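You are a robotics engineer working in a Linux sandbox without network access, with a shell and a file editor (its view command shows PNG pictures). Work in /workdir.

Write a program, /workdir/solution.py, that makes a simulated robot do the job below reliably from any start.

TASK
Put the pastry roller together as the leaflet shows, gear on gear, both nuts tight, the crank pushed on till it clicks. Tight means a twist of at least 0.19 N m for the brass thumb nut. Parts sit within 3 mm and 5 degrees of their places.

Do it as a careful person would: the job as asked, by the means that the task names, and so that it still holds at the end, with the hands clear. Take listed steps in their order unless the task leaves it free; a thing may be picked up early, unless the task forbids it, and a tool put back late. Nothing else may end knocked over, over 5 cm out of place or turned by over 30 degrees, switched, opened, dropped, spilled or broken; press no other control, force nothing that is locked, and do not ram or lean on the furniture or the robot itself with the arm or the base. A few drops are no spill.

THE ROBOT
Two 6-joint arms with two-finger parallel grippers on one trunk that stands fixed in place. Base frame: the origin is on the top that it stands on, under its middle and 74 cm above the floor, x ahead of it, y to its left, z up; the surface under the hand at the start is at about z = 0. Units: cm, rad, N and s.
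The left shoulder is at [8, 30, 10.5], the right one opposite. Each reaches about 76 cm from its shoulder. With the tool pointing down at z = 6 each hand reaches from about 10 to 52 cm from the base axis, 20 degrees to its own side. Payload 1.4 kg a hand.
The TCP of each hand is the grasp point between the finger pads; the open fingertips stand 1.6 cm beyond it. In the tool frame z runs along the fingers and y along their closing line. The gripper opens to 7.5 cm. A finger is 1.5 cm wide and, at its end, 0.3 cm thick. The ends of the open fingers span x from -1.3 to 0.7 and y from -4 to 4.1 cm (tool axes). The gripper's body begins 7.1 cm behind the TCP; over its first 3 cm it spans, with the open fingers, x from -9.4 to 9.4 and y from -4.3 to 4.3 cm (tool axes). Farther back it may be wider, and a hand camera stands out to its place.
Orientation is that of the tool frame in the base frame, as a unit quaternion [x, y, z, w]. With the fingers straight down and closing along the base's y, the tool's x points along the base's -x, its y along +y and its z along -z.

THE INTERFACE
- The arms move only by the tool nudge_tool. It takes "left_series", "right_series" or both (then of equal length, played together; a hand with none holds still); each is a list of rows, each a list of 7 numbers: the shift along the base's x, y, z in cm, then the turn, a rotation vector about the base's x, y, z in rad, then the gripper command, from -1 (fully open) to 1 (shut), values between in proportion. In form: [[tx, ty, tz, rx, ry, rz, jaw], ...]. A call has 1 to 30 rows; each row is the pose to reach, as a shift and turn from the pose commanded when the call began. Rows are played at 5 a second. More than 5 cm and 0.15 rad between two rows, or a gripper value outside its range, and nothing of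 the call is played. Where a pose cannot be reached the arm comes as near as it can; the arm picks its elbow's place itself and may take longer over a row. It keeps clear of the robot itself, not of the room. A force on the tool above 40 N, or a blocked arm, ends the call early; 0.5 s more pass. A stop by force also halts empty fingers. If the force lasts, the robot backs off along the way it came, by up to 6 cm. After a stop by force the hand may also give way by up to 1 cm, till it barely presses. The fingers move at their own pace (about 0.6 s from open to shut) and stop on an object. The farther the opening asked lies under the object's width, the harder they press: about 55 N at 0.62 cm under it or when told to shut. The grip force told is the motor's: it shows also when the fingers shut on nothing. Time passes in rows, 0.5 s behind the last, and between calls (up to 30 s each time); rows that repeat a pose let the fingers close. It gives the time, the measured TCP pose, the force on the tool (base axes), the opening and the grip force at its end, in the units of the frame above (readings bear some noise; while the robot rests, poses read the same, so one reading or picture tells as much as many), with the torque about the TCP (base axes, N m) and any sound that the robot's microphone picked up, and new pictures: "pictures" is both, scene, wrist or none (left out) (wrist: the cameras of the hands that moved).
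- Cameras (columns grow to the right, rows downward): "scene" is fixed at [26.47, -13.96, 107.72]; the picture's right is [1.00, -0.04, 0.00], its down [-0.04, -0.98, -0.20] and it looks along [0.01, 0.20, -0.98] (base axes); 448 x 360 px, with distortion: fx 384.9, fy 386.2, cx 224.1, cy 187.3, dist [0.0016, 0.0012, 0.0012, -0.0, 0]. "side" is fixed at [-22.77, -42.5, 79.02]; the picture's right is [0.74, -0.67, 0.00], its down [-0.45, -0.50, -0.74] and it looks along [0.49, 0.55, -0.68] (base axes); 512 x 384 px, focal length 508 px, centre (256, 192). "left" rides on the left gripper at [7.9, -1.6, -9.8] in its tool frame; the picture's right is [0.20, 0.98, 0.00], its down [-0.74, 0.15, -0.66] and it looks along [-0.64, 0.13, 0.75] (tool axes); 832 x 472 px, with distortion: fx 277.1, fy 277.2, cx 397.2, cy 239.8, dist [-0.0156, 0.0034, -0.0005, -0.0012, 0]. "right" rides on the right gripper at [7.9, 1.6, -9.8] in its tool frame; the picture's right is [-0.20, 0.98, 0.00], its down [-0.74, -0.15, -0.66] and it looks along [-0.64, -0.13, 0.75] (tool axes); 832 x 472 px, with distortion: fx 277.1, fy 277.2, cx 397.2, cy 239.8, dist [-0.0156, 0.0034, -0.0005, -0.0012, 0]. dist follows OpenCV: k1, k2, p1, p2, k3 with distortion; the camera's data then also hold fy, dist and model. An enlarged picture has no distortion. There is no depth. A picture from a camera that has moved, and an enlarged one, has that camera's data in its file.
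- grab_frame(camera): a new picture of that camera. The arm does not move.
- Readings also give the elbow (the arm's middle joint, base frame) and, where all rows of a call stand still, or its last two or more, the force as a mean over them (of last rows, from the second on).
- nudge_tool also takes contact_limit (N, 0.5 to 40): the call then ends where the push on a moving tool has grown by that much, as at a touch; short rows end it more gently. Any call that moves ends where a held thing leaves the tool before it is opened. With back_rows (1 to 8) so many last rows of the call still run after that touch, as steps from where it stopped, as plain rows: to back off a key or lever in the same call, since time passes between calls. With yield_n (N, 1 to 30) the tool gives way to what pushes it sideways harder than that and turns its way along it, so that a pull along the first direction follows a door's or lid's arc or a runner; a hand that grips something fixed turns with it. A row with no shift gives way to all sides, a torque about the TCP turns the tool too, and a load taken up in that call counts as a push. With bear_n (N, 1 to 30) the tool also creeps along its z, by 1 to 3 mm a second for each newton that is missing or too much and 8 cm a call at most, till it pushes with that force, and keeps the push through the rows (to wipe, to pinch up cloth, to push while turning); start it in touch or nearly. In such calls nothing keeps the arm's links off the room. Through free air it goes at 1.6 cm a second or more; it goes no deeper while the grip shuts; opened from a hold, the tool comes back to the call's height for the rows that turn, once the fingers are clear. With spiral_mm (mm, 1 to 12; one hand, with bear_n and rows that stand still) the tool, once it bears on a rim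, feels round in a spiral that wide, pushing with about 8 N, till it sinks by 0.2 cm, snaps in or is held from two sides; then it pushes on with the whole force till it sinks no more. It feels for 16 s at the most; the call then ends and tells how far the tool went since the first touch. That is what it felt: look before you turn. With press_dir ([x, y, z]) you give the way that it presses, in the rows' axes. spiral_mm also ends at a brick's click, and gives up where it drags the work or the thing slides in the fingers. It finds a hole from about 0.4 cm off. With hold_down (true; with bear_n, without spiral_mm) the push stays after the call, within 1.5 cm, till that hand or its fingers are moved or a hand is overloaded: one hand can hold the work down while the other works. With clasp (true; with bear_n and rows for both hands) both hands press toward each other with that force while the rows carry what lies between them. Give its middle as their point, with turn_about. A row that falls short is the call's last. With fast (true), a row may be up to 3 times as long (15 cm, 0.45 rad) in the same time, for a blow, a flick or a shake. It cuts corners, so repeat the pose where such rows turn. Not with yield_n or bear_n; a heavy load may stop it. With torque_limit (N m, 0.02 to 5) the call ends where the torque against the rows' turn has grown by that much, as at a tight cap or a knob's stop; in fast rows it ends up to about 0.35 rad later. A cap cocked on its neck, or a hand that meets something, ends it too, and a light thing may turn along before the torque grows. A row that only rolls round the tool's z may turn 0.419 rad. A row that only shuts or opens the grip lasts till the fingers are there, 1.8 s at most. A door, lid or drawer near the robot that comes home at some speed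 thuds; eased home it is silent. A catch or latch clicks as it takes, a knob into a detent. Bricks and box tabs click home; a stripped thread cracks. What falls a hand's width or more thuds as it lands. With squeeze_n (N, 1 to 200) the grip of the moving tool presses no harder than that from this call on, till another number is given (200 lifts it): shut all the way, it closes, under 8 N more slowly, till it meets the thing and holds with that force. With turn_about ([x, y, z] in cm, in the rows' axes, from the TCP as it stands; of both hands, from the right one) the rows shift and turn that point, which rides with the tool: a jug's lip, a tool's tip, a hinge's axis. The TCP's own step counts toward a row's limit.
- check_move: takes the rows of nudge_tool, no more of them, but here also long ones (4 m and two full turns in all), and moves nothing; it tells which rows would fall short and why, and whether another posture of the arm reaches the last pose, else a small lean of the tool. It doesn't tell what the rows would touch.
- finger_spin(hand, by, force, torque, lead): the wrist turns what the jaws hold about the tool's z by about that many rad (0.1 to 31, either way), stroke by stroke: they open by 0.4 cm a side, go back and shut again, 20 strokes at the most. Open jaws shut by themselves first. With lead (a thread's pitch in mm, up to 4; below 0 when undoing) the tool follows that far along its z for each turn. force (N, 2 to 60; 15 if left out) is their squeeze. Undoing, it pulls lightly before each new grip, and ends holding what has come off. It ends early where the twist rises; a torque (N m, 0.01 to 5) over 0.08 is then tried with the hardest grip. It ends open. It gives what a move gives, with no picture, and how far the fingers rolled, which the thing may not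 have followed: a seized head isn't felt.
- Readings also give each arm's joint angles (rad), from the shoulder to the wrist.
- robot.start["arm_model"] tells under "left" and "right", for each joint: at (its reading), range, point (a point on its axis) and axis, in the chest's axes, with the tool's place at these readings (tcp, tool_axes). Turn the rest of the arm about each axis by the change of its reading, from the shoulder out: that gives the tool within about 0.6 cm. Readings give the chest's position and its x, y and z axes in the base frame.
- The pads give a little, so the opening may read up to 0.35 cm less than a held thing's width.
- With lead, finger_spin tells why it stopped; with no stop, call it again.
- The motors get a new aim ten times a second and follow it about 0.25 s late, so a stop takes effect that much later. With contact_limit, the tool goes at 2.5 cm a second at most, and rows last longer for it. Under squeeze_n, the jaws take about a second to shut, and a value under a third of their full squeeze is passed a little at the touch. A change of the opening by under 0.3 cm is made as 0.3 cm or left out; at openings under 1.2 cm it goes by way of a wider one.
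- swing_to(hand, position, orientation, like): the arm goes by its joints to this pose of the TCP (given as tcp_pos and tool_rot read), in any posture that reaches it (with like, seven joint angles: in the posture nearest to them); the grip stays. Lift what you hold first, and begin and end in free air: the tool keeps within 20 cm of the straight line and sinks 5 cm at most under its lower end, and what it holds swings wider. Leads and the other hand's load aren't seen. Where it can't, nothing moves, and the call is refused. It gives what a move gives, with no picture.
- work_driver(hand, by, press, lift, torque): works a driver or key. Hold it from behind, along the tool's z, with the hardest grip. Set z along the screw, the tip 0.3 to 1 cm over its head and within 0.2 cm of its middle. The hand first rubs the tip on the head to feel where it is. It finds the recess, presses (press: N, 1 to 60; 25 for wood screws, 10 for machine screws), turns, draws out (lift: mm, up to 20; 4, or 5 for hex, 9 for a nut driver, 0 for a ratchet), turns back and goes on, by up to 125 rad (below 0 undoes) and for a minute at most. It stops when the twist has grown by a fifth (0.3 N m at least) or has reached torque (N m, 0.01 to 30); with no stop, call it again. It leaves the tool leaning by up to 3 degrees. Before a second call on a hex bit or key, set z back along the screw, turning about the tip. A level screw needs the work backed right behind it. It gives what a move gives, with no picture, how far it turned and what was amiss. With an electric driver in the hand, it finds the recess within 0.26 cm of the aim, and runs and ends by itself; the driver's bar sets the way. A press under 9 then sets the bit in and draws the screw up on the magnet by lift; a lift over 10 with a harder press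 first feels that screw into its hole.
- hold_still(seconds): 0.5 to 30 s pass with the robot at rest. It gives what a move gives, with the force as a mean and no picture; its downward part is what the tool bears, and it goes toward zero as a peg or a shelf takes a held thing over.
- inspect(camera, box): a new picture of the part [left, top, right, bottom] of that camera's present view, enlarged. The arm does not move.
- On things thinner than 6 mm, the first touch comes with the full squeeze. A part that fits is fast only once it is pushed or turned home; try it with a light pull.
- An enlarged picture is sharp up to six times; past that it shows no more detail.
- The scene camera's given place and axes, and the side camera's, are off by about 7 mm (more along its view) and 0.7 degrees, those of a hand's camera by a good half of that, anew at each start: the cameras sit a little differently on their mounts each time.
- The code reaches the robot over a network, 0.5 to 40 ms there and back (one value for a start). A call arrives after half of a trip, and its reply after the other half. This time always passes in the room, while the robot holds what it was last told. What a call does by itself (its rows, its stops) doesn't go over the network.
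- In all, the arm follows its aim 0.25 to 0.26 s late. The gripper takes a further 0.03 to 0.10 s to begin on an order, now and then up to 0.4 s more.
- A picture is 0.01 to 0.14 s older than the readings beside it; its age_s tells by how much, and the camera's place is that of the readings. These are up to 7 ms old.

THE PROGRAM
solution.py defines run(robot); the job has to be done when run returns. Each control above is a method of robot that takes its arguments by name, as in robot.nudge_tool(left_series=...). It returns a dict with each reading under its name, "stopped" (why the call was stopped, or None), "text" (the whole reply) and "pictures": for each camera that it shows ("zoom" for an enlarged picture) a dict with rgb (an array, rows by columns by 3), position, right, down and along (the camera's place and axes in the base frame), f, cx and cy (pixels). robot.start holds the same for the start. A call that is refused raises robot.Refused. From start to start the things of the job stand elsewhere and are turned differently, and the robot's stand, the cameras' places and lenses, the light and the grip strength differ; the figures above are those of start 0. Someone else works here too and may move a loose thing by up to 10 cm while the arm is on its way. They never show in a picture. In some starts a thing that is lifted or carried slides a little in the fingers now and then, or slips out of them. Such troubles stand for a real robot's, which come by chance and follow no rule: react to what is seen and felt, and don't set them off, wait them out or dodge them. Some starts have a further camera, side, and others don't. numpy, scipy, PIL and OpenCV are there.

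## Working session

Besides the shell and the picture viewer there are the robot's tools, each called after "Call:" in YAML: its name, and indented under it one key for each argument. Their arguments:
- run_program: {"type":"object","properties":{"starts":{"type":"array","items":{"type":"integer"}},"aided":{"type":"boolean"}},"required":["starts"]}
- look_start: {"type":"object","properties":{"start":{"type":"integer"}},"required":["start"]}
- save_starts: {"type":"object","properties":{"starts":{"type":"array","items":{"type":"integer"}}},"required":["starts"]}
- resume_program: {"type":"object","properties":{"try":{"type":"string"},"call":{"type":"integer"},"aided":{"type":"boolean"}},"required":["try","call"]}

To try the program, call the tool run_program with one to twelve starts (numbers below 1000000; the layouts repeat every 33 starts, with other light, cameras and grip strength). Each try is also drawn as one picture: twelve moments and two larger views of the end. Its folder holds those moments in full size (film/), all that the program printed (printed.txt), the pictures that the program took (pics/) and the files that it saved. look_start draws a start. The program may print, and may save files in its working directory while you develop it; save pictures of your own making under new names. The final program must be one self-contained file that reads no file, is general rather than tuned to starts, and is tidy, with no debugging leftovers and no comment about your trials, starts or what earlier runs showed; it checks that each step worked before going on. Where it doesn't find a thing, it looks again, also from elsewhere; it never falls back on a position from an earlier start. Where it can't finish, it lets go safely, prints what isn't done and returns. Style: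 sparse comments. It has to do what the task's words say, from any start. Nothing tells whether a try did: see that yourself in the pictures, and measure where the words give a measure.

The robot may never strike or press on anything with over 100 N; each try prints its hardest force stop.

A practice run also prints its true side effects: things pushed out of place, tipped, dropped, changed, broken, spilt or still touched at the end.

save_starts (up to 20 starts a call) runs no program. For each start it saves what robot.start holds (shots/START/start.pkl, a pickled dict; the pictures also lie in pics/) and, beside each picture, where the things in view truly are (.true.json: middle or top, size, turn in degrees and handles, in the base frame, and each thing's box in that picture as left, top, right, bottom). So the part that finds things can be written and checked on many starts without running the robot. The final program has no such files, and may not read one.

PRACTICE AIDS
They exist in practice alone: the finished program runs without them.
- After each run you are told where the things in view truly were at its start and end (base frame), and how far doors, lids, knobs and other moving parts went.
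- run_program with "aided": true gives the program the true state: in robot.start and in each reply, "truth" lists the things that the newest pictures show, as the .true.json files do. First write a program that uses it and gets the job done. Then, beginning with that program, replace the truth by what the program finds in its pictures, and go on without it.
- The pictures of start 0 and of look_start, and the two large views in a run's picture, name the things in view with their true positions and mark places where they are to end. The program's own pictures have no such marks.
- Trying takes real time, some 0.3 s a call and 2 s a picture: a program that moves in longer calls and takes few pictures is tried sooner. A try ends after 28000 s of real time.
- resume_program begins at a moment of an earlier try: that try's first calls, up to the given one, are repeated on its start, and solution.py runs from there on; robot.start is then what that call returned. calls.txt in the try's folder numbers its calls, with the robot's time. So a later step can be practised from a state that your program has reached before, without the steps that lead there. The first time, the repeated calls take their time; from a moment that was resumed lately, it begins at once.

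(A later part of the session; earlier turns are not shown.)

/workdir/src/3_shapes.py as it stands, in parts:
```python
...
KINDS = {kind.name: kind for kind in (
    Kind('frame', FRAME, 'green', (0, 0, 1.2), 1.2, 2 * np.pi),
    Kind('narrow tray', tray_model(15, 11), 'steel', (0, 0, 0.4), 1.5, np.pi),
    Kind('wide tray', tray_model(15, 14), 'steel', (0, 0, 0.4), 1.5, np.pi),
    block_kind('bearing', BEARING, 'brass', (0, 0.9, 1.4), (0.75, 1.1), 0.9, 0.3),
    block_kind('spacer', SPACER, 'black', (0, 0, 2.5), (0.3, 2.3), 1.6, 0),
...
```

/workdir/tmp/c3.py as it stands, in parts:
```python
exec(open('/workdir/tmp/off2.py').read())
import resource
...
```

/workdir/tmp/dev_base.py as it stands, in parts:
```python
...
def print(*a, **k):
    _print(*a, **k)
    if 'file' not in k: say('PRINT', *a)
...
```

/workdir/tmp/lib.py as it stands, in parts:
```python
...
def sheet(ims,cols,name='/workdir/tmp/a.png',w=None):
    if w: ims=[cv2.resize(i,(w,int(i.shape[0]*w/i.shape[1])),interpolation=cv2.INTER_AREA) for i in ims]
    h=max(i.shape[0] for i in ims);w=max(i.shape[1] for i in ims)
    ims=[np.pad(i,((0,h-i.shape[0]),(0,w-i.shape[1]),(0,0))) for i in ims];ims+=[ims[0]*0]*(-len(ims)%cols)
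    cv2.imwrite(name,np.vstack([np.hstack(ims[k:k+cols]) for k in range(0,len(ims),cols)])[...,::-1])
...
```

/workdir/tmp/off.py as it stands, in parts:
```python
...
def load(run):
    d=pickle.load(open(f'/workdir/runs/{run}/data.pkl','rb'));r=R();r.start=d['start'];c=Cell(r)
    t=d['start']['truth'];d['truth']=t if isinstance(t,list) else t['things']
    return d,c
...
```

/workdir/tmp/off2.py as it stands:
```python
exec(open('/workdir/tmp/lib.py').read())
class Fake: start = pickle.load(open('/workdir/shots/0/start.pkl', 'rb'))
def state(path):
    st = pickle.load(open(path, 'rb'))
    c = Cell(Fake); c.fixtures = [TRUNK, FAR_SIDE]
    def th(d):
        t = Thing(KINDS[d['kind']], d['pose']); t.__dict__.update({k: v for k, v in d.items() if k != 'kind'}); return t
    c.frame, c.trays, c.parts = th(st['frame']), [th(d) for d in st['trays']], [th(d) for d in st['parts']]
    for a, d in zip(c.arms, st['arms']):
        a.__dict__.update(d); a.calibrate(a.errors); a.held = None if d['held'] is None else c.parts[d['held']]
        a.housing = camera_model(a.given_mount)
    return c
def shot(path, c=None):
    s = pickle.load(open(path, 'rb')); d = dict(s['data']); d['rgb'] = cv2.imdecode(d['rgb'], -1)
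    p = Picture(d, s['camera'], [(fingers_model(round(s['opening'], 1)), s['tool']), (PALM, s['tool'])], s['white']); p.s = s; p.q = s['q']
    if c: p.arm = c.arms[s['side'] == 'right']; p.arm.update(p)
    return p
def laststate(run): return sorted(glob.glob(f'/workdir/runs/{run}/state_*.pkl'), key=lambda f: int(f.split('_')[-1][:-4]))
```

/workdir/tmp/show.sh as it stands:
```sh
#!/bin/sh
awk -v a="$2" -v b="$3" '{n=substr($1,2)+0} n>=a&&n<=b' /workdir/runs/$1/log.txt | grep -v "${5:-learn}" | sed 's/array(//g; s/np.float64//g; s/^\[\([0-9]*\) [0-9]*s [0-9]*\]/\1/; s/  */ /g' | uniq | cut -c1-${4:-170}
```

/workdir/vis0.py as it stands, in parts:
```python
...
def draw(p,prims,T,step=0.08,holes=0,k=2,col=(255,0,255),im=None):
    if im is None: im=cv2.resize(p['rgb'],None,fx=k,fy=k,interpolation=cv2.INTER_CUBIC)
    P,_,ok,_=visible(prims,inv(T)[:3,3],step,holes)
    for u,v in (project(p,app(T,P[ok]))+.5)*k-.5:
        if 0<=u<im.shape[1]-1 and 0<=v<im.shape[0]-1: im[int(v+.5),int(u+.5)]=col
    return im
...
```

View /workdir/tmp/a.png

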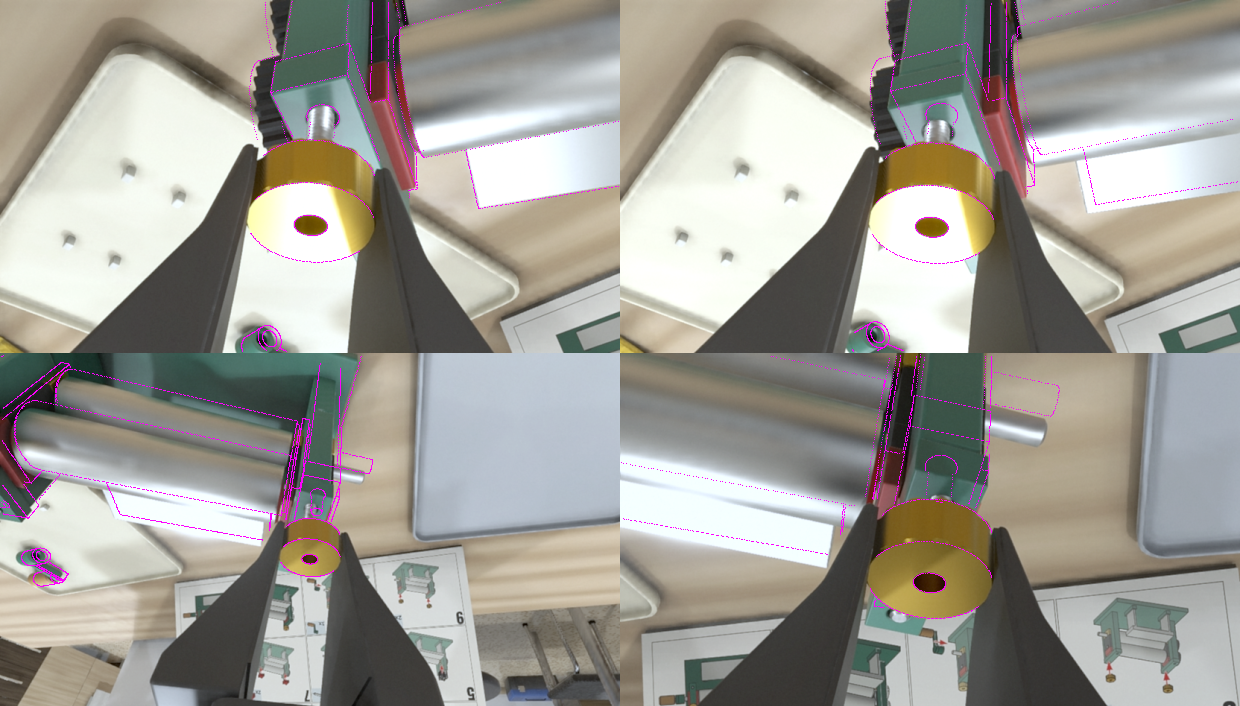

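```bash
cd /workdir && grep -n "PRINT" runs/030_start6/log.txt | head -1; n=$(grep "PRINT" runs/030_start6/log.txt | head -1 | sed 's/^\[\([0-9]*\).*/\1/'); tmp/show.sh 030_start6 $((n-10)) $((n+25)) 420; echo; tmp/show.sh 030_start33 200 235 300; echo; tmp/show.sh 030_start33 284 350 150
```

```text
70:[139 396s 537] PRINT Mishap: the bearing slipped from the fingers.
131 gauge feed table 0.59 [ 0.07 0. -0.12 -0.37 0.58 -0.08] [-0.06 -0.01 0.01]
131 saved SEAT 1
131 FETCH bearing left [0. 1.09 2.04] [-0. -0.34 -0.94] [0. 0. 0.] False
134 confirm bearing 0.63 0.65 [-0.07 0.02 0.15 -0. 0. 0.01]
136 gripped 2.64 [-0.14 -0.04 -0.06]
137 see_held 0.15 0.66 [-0.01 0.2 0.05 0.06 1.01 0.56] 141
138 lowest [-0.46 -0.37 -0.32 -0.42 -0.27 -0.01 0.25 0.51 0.78 0.89] 0.5617587255935086
139 note 30 2.1 ['stopped in row 5 (left hand): the held thing left the tool; the commanded pose is now the measured one'] {'stopped in row 5 (left hand)': 'the held thing left the tool; the commanded pose is now the measured one'}
139 ! nudge_tool stopped in row 5 (left hand): the held thing left the tool; the commanded pose is now the measured one []
139 PRINT Mishap: the bearing slipped from the fingers.
140 ALL ler frame [30.4, 17.4, 7.8] y61 t0; s bearing [24.6, 54.1, 1.3] y-105 t0; s bearing [30.8, 53.4, 1.3] y-90 t0; cer block [24.0, 47.0, 2.3] y-90 t0; cer block [30.8, 47.0, 2.3] y-90 t0; ure block [24.0, 40.6, 1.1] y-90 t0; ure block [30.8, 40.6, 1.1] y-90 t0; le roller [30.9, -11.9, 2.3] y-175 t90; le roller [23.8, -11.2, 2.3] y-176 t90; eed table [33.9, 15.5, 5.3] y-119 t0; cheek cap [41.5, 53.6, 1.0] y-90 t0
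140 saved mishap
146 see_frame [(0.52), (0.52)] [-0.09 -0.16 -0.08 -0.01 0. -0. ]
151 confirm spacer 0.5 0.88 [ 0.03 0.11 -0.09 0. 0. -0. ]
151 confirm spacer 0.45 0.79 [ 0.06 -0.04 -0.05 0. -0. -0.01]
151 confirm bearing 0.52 0.68 [ 0.05 -0.01 -0.08 0. -0. -0. ]
151 found bearing [([24.85, 54.32, 1.47]), [-0., -0., 1.]), 1.23), ([24.85, 54.32, 1.47]), [ 0., -0., 1.]), 1.23), ([24.85, 54.32, 1.47]), [0., 0., 1.]), 1.23), ([24.85, 54.32, 1.47]), [-0., 0., -1.]), 1.17), ([24.85, 54.31, 1.47]), [-0., 0., -1.]), 1.17)]
157 found bearing [([24.73, 54.2 , 1.14]), [-0., 0., 1.]), 1.08), ([24.73, 54.22, 1.12]), [0., 0., 1.]), 1.06), ([24.74, 54.24, 1.09]), [0., 0., 1.]), 1.05), ([24.72, 54.21, 1.14]), [-0.1, 0. , -1. ]), 0.93), ([24.76, 54.31, 1.31]), [ 0., -0., -1.]), 0.92)]
157 FETCH bearing left [0. 0.92 2.08] [-0. -0.17 -0.98] [0. 0. 0.] False
159 confirm bearing 0.64 0.67 [ 0.1 -0.14 0.13 -0.01 0. 0.01]
161 gripped 2.64 [0.09 0.02 0.02]
162 see_held 0.15 0.64 [-0. 0.05 0.01 -0.03 0.18 -0.21] 141
163 lowest [-0.37 -0.42 -0.26 -0.23 -0.15 0.13 0.34 0.62 0.89 0.89] 0.4099549060221539

202 see_frame [(0.62), (0.62)] [-0.07 0.04 -0. -0. 0. -0. ]
202 frame [30.81 10.79] 56.595297494221676
202 saved SEAT 0
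202 FETCH feed table right [-0.34 0. 7.24] [ 0.34 0. -0.94] [0. 0. 0.] False
206 confirm feed table 0.44 0.95 [ 0.49 -0.02 -0.23 0.01 0. 0. ]
208 gripped 4.16 [-0.03 0.04 -0.05]
209 see_held 0.15 0.43 [-0.2 0.02 0.18 0.46 0.04 -0.12] 105
210 note 6 2.4 ['stopped in row 6 (right hand): the held thing left the tool; the commanded pose is now the measured one'] {'stopped in row 6 (right hand)': 'the held thing left the tool; the commanded pose is now the measured one'}
210 ! nudge_tool stopped in row 6 (right hand): the held thing left the tool; the commanded pose is now the measured one []
210 PRINT Mishap: the feed table slipped from the fingers.
211 ALL ler frame [30.6, 10.4, 7.8] y56 t0; s bearing [24.0, 43.4, 1.3] y-90 t0; s bearing [30.8, 43.4, 1.3] y-90 t0; cer block [24.0, 37.0, 2.3] y-90 t0; cer block [30.8, 37.0, 2.3] y-90 t0; ure block [24.0, 30.6, 1.1] y-90 t0; ure block [30.8, 30.6, 1.1] y-90 t0; le roller [30.3, -18.1, 2.3] y173 
211 saved mishap
218 see_frame [(0.63), (0.63)] [ 0.24 0.25 -0.35 0.01 -0. 0. ]
223 found feed table [([ 41.4 , -13.6 , 4.19]), [-0., 0., 1.]), 1.45), ([ 40.94, -17.58, 4.18]), [-0., -0., 1.]), 1.02), ([ 37.2 , -13.87, 4.24]), [-0., 0., 1.]), 0.97), ([ 41.24, -13.38, 4.3 ]), [ 0., -0., -1.]), 0.82), ([54.58, -4.85, 2.16]), [ 0., 1., -0.]), 0.76)]
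228 found feed table [([ 41.33, -13.68, 3.88]), [-0., 0., 1.]), 1.52), ([ 41.35, -13.68, 3.89]), [-0., 0., 1.]), 1.5), ([ 40.83, -18.32, 4. ]), [-0., -0., 1.]), 1.01), ([ 41.25, -13.8 , 3.93]), [ 0.1, 0. , -1. ]), 0.96), ([ 41.35, -13.18, 4.46]), [-0.1, 0. , -1. ]), 0.93)]
228 FETCH feed table right [-0.34 0. 7.24] [ 0.34 0. -0.94] [0. 0. 0.] False
230 confirm feed table 0.51 0.95 [ 0.01 -0.12 -0.02 -0. 0.01 -0.01]
233 gripped 4.16 [-0.05 -0.02 0.05]
234 see_held 0.15 0.48 [ 0.08 0.02 0.15 0.38 -1.13 -0.19] 115
235 lowest [1.69 1.69 1.69 1.69 1.69 1.69 1.69 1.69 1.69 1.69] 0.4344975338460322

286 gauge bearing 0.73 [ 0.02 -0.03 -0. 0.59 0.12 0.16] [0.07 0.05 0.03]
286 saved SEAT 3
286 FETCH long roller left [-0.34 0. 0.54] [ 0.34 0. -0.94] [-10. 0. 0.] False
288 confirm long roller 0.11 0.74 [-0.44 0.31 -0. 0. -0. -0.04]
288 PRINT Mishap: the long roller is not where it was.
289 ALL ler frame [30.6, 10.4, 7.8] y56 t0; s bearing [33.7, 18.6, 7.1] y-124 t0; s bearing [24.3, 4.5, 7.1] y-124 t0; cer block [24.0, 37.0, 2.3] y-9
289 saved mishap
294 see_frame [(0.27), (0.54)] [ 0.27 0.27 -0.25 0.01 -0.01 0. ]
301 confirm short roller 0.48 0.85 [-0.28 0.19 -0.43 0. -0.01 0.01]
301 found long roller [([ 23.74, -16.78, 1.9 ]), [ 0., -0., 1.]), 1.22)]
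305 found long roller [([ 23.68, -16.7 , 2.26]), [ 0., -0., 1.]), 1.09)]
305 FETCH long roller left [-0.34 0. 0.54] [ 0.34 0. -0.94] [-10. 0. 0.] False
309 confirm long roller 0.56 0.71 [ 0.12 0.01 -0.11 0. -0. 0.02]
313 gripped 3.53 [-0.02 -0.03 0.03]
314 see_held 0.15 0.63 [-0.03 0.01 0.05 -0.01 0.2 -0.13] 131
315 lowest [1.1 1.1 1.1 1.1 1.1 1.1 1.1 1.1 1.1 1.1] 0.3048922096846136
318 see_held 0.09666666666666666 0.72 [-0.01 0.02 0.01 -0.03 -0. 0.1 ] 153
318 see_frame 0.46 [-0.06 -0.04 -0. -0.65 -0.14 1.45] 0.3182732677759788
318 lowest [1.08 1.08 1.08 1.08 1.08 1.08 1.08 1.08 1.08 1.08] 0.2728747228553645
320 see_held 0.043333333333333335 0.75 [ 0. 0. 0. -0. -0.06 0.02] 158
320 see_frame 0.49 [-0.11 0.08 -0.01 0.8 0.68 0.35] 0.2821309940925222
323 before [-0.04 0.01 6.62]
324 after [-0. -0.04 5.6 ]
324 lowest [1.08 1.08 1.08 1.08 1.08 1.08 1.08 1.08 1.08 1.08] 0.27051751002381685
325 seated 0.0 [ 0.02 -0.03 0.69] [0.5, -1.0, 6.0]
326 seated 0.0 [ 0.05 -0.07 0.71] [-1.3, 0.6, 1.4]
327 seated 0.0 [ 0. -0.03 0.65] [-1.3, 0.8, 5.0]
329 PRINT Mishap: the long roller stuck on its way in.
330 ALL ler frame [30.6, 10.4, 7.8] y56 t0; s bearing [33.8, 18.6, 7.1] y-124 t0; s bearing [24.3, 4.5, 7.1] y-122 t0; cer block [24.0, 37.0, 2.3] y-9
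330 saved mishap
334 see_frame [(0.54), (0.54)] [-0.02 -0.29 0.02 -0.01 -0.01 -0.03]
338 see_held 0.1 0.28 [-0.01 -0. 0. 0.01 -1.16 -0.37] 58
338 see_held 0.5 0.68 [-0. 0. -0.02 0. -4.11 -0.18] 144
339 laid [ 0.13 -0.26 0.45]
346 found long roller [([13.84, 16.03, 1.39]), [-0., -0., 1.]), 1.13)]
```

```bash
cd /workdir && grep "PRINT\| ! " runs/030_start57/log.txt | head -5 | cut -c1-200; n=$(grep "PRINT" runs/030_start57/log.txt | head -1 | sed 's/^\[\([0-9]*\).*/\1/'); tmp/show.sh 030_start57 $((n-22)) $((n+2)) 170; tail -8 runs/030_start57/log.txt | cut -c1-300; echo; for s in 1 37 47 57; do echo == $s; grep -B3 "PRINT Mishap: the frame is not" runs/030_start$s/log.txt | grep see_frame | cut -c1-120; grep -A4 "PRINT Mishap: the frame is not" runs/030_start$s/log.txt | grep see_frame | sed 's/np.float64//g' | cut -c1-120; done
```

```text
[303 779s 1057] PRINT Mishap: the spacer stuck on its way in.
[305 780s 1061]   ! nudge_tool stopped in row 1 (left hand): the force on the tool passed its limit at 47 N (the readings are from after the stop); the commanded pose is now the measured one []
[334 872s 1196] PRINT Mishap: the frame is not where it was.
[388 1022s 1411] PRINT Mishap: the short roller is not where it was.
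[486 1263s 1782] PRINT Mishap: no hand can bring the cap to its place.
281 laid [-0.05 0.01 0.26]
283 FETCH spacer left [-0. -0.47 3.28] [ 0. 0.17 -0.98] [ 0. 0. 180.] False
286 confirm spacer 0.71 0.93 [-0.04 0.07 0.14 0. 0. 0.02]
288 gripped 2.62 [-0.02 -0.09 0.01]
289 see_held 0.15 0.67 [ 0.03 -0.09 -0.02 -0.79 -0.21 -0.27] 200
290 lowest [0.55 0.55 0.55 0.55 0.55 0.55 0.55 0.55 0.55 0.55] 0.3803773696943691
293 see_held 0.09666666666666666 0.32 [-0.02 -0.13 0.09 -1.68 0.15 0.37] 96
293 see_held 0.5 0.63 [ -0. -1.21 0.16 -36.18 0.17 1.17] 179
293 see_frame 0.46 [-0.04 0.01 0.04 -0.04 -0.04 -0.03] 0.33570591879717876
293 lowest [0.39 0.39 0.39 0.39 0.39 0.39 0.39 0.39 0.39 0.39] 0.5743728534125855
296 see_held 0.043333333333333335 0.49 [-0.01 -0.03 0.01 -0.05 0.03 -0.76] 107
296 see_held 0.5 0.49 [-0.01 -0.05 0.01 -0.04 -0.03 -0.68] 107
296 see_frame 0.45 [ 0.01 0.07 0. 0.19 -0.28 0.2 ] 0.2889212681585939
297 before [-0.04 -0.01 5.52]
298 after [-0.07 0.05 4.67]
298 lowest [0.39 0.39 0.39 0.39 0.39 0.39 0.39 0.39 0.39 0.39] 0.574851757775555
299 seated 0.0 [-0.09 -0.14 4.04] [-19.4, 10.6, 28.3]
300 seated 0.0 [-0. -0.28 4.31] [-19.5, 9.5, 24.7]
301 seated 0.0 [-0.1 -0.17 4.04] [-20.1, 11.2, 27.4]
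302 note 13 0.7 ["left hand out of reach, approached as far as the arm can: row 1 (row 1: the arm would meet the robot's body; short by 0.4 cm and 0.017 rad)"] {}
303 PRINT Mishap: the spacer stuck on its way in.
304 ALL ler frame [27.5, 9.6, 7.8] y61 t0; s bearing [29.9, 18.0, 7.1] y-119 t0; s bearing [21.6, 3.1, 7.1] y-119 t0; cer block [30.0, 17.9, 14.6] y61 t34; cer block [21.
304 saved mishap
305 note 1 1.0 ['stops so far: 1, the hardest at 47 N', 'stopped in row 1 (left hand): the force on the tool passed its limit at 47 N (the readings are from after the sto
305 ! nudge_tool stopped in row 1 (left hand): the force on the tool passed its limit at 47 N (the readings are from after the stop); the commanded pose is now the measur
[522 1346s 1879] see_frame [np.float64(0.41), np.float64(0.38)] [-0.46  0.41  0.22 -0.   -0.   -0.  ]
[522 1346s 1881] PRINT Mishap: no hand can bring the cap to its place.
[522 1346s 1881] PRINT Stopped: the cap could not be mounted. Not done: cap, cap, nut, nut, crank.
[523 1349s 1884]   note 1 3.0 ['stops so far: 1, the hardest at 47 N'] {'stops so far': '1, the hardest at 47 N'}
[524 1352s 1887]   note 15 3.5 ['stops so far: 1, the hardest at 47 N'] {'stops so far': '1, the hardest at 47 N'}
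[525 1356s 1890]   note 17 4.0 ['stops so far: 1, the hardest at 47 N'] {'stops so far': '1, the hardest at 47 N'}
[526 1357s 1891]   note 1 0.7 ['stops so far: 1, the hardest at 47 N'] {'stops so far': '1, the hardest at 47 N'}
[527 1360s 1894]   note 14 3.3 ['stops so far: 1, the hardest at 47 N'] {'stops so far': '1, the hardest at 47 N'}

== 1
[575 1308s 2051] see_frame 0.0 [-0.  0.  0. -0. -0. -0.] 0.3101356202038039
[612 1416s 2186] see_frame 0.0 [-0.  0.  0.  0.  0.  0.] 0.3
[644 1508s 2305] see_frame 0.0 [0. 0. 0. 0. 0. 0.] 0.3
[679 1605s 2433] see_frame 0.0 [-0. -0.  0.  0.  0.  0.] 0.3
[713 1701s 2531] see_frame 0.0 [ 0. -0.  0.  0.  0.  0.] 0.3
[745 1791s 2624] see_frame 0.0 [ 0.  0. -0.  0.  0.  0.] 0.3
[584 1332s 2086] see_frame [(0.53), (0.53)] [-0.08 -0.02 -0.16  0.    0.    0.01]
[619 1437s 2217] see_frame [(0.51), (0.53)] [-0.15  0.05  0.01  0.    0.   -0.01]
[653 1534s 2343] see_frame [(0.51), (0.51)] [ 0.11 -0.   -0.17  0.01 -0.    0.01]
[687 1628s 2462] see_frame [(0.69), (0.4)] [-0.02 -0.05 -0.03  0.01 -0.   -0.01]
[720 1721s 2555] see_frame [(0.53), (0.53)] [ 0.1   0.07 -0.05 -0.    0.   -0.  ]
[753 1815s 2652] see_frame [(0.53), (0.53)] [ 0.01 -0.07  0.03  0.   -0.    0.  ]
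== 37
[561 1338s 2176] see_frame 0.0 [-0.  0. -0.  0. -0. -0.] 0.3569093506871138
[569 1361s 2218] see_frame [(0.44), (0.47)] [-0.45  0.5   0.02  0.    0.01 -0.02]
== 47
[623 1439s 2337] see_frame 0.0 [ 0. -0.  0.  0.  0.  0.] 0.28565991597520113
[688 1627s 2557] see_frame 0.0 [ 0.  0.  0.  0.  0. -0.] 0.3
[721 1723s 2657] see_frame 0.0 [ 0. -0.  0.  0.  0. -0.] 0.3
[755 1823s 2761] see_frame 0.0 [0. 0. 0. 0. 0. 0.] 0.3
[791 1928s 2872] see_frame 0.0 [ 0.  0.  0.  0.  0. -0.] 0.3
[826 2036s 2973] see_frame 0.0 [ 0.  0.  0.  0.  0. -0.] 0.3
[861 2140s 3067] see_frame 0.0 [-0.  0.  0.  0.  0. -0.] 0.3
[631 1462s 2371] see_frame [(0.3), (0.57)] [ 0.12 -0.15  0.01  0.01  0.    0.05]
[697 1653s 2585] see_frame [(0.48), (0.48)] [-0.15  0.09 -0.14  0.01  0.01  0.  ]
[730 1747s 2685] see_frame [(0.51), (0.37)] [ 0.13 -0.15 -0.8   0.    0.01  0.  ]
[763 1846s 2789] see_frame [(0.63), (0.11)] [ 0.17  0.04  0.    0.   -0.    0.  ]
[799 1953s 2901] see_frame [(0.44), (0.43)] [-0.06 -0.03  0.14 -0.01 -0.   -0.  ]
[834 2059s 2997] see_frame [(0.64), (0.64)] [-0.07  0.01  0.07  0.    0.   -0.  ]
== 57
[334 872s 1196] see_frame 0.16 [ 0.32  0.2  -0.    0.02 -0.15 -0.21] 0.27628541736932843
```

```bash
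cd /workdir && export OMP_NUM_THREADS=1; cat > tmp/vv.py <<'EOF'
exec(open('/workdir/tmp/off2.py').read())
ims=[]
for a in sys.argv[2:]:
    r,s,n=a.split(':');p=shot('/workdir/runs/%03d_start%s/shots/%04d.pkl'%(int(r),s,int(n)));s=p.s
    items=[(KINDS[k].model,T) for k,T in s['things']]
    if s['held']: items.append((KINDS[s['held'][0]].model,s['tool']@s['held'][1]))
    k=int(sys.argv[1].split('x')[0])/p.size[0];im=None
    for it in items if 'n' not in sys.argv[1] else []:
        p.blockers=[o for o in items if o is not it];im=draw(p,[it],k,im)
    im=draw(p,[],k,im);cv2.putText(im,a,(3,14),0,.5,(255,0,0));ims.append(im)
sheet(ims,int(sys.argv[1].split('x')[1][0]))
EOF
grep "see_frame\|FETCH crank" runs/030_start1/log.txt | tail -4 | cut -c1-150;grep "FETCH crank" runs/030_start{1,37,47,6}/log.txt | cut -c1-170 | awk 'NR<4||NR>12'; python tmp/vv.py 620x2 30:1:575 30:37:561 30:47:623 30:57:296 30:57:334 30:57:293;  python - <<'EOF'
import pickle
s=pickle.load(open('/workdir/runs/030_start57/state_304.pkl','rb'));print(s['arms'][0]['q'],s['arms'][0]['goal'])
EOF
ls runs/030_start57/film runs/030_start57/pics | head -30 | tr '\n' ' '
```

```text
[753 1815s 2652] see_frame [np.float64(0.53), np.float64(0.53)] [ 0.01 -0.07  0.03  0.   -0.    0.  ]
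[770 1868s 2702] FETCH crank right [4.53 4.4  0.98] [ 0.17  0.   -0.98] [30.  0.  0.] False
[781 1898s 2732] see_frame 0.62 [-0.16  0.13  0.    0.07 -0.03  1.09] 0.29402667860675097
[783 1902s 2737] see_frame 0.0 [ 0.  0.  0.  0. -0.  0.] 0.29402667860675097
runs/030_start1/log.txt:[565 1284s 2019] FETCH crank right [4.53 4.4  0.98] [ 0.17  0.   -0.98] [30.  0.  0.] False
runs/030_start1/log.txt:[602 1391s 2156] FETCH crank right [4.53 4.4  0.98] [ 0.17  0.   -0.98] [30.  0.  0.] False
runs/030_start1/log.txt:[633 1478s 2272] FETCH crank right [4.53 4.4  0.98] [ 0.17  0.   -0.98] [30.  0.  0.] False
runs/030_start47/log.txt:[746 1801s 2737] FETCH crank right [4.36 4.4  0.94] [ 0.34  0.   -0.94] [30.  0.  0.] False
runs/030_start47/log.txt:[779 1895s 2839] FETCH crank right [4.36 4.4  0.94] [ 0.34  0.   -0.94] [30.  0.  0.] False
runs/030_start47/log.txt:[814 2001s 2944] FETCH crank right [4.36 4.4  0.94] [ 0.34  0.   -0.94] [30.  0.  0.] False
runs/030_start47/log.txt:[850 2109s 3041] FETCH crank right [4.36 4.4  0.94] [ 0.34  0.   -0.94] [30.  0.  0.] False
runs/030_start6/log.txt:[466 1146s 1835] FETCH crank right [4.7 4.4 1. ] [ 0.  0. -1.] [0. 0. 0.] (array([ 29.83, -15.04]), np.float64(50.97684161632446))
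runs/030_start6/log.txt:[480 1184s 1884] FETCH crank left [5.04 4.4  0.94] [-0.34  0.   -0.94] [-15.   0.   0.] False
[-0.43576904 -0.56176131  0.71481768  0.68283451 -0.01708606  0.13338424] [-0.43645421 -0.57170064  0.65563573  0.73512548 -0.01995458  0.13356043]
runs/030_start57/film: 00_0s.png 01_39s.png 02_119s.png 03_186s.png 04_330s.png 05_460s.png 06_718s.png 07_923s.png 08_1138s.png 09_1265s.png 10_1313s.png 11_1360s.png  runs/030_start57/pics: 000_left.json 000_left.png 000_right.json 000_right.png 000_scene.json 000_scene.png 000_side.json 000_side.png 009_zoom.json 009_zoom.png 011_left.json 011_left.png 014_left.json 014_left.png 018_left.json 
```

View /workdir/tmp/a.png

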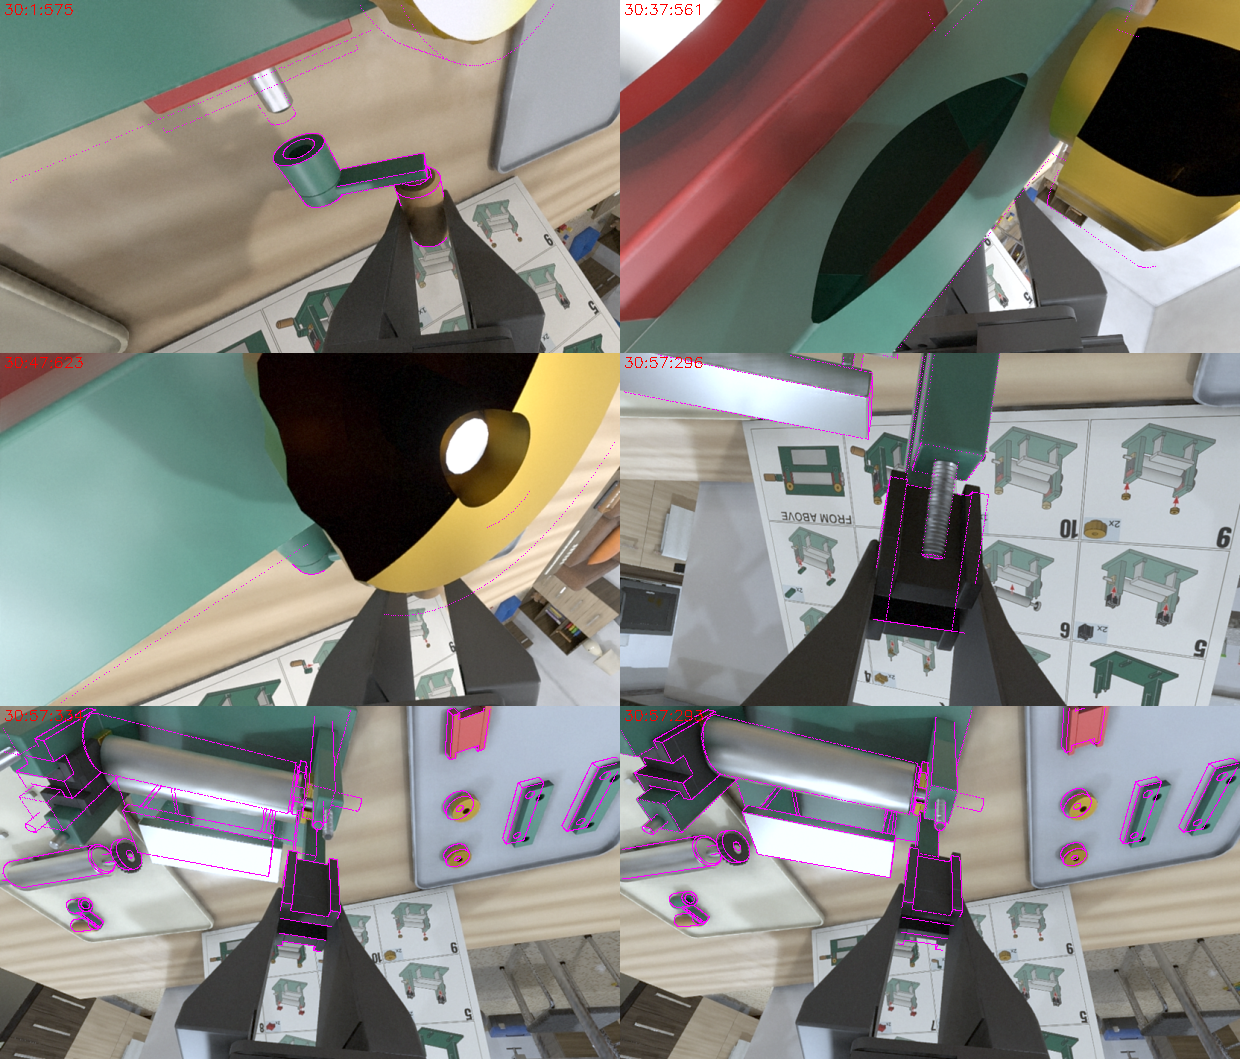

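```bash
cd /workdir && export OMP_NUM_THREADS=1; A=""; for s in 47 63 57 33; do n=$(grep "found feed table" runs/030_start$s/log.txt | head -1 | sed 's/^\[\([0-9]*\).*/\1/'); for k in $(ls runs/030_start$s/shots | sed 's/.pkl//' | awk -v n=$n '$1+0<=n' | tail -2); do A="$A 30:$s:$((10#$k))"; done; done; echo $A; python tmp/vv.py 620x2n $A; python - <<'EOF'
import pickle,glob
for s in (47,63,53):
    for f in sorted(glob.glob(f'/workdir/runs/030_start{s}/shots/*.pkl'))[:24]:
        t=pickle.load(open(f,'rb'))['truth'];t=t if isinstance(t,list) else t['things']
        x=[x for x in t if x['name']=='feed table']
        if x: print(s,f[-8:],x[0]);break
EOF
```

```text
30:47:63 30:47:65 30:63:59 30:63:61 30:57:73 30:57:75 30:33:70 30:33:72
47 0006.pkl {'name': 'feed table', 'centre': [46.9, -15.6, 4.0], 'size': [12.0, 4.2, 7.5], 'yaw': -4.0, 'tilt': 2, 'foot_top_z': [0.0, 7.9]}
63 0006.pkl {'name': 'feed table', 'centre': [44.9, -18.0, 4.0], 'size': [12.0, 4.2, 7.5], 'yaw': -164.0, 'tilt': 2, 'foot_top_z': [0.0, 7.9]}
53 0006.pkl {'name': 'feed table', 'centre': [44.8, -49.3, 4.0], 'size': [12.0, 4.2, 7.5], 'yaw': -14.0, 'tilt': 2, 'foot_top_z': [0.0, 7.9]}
```

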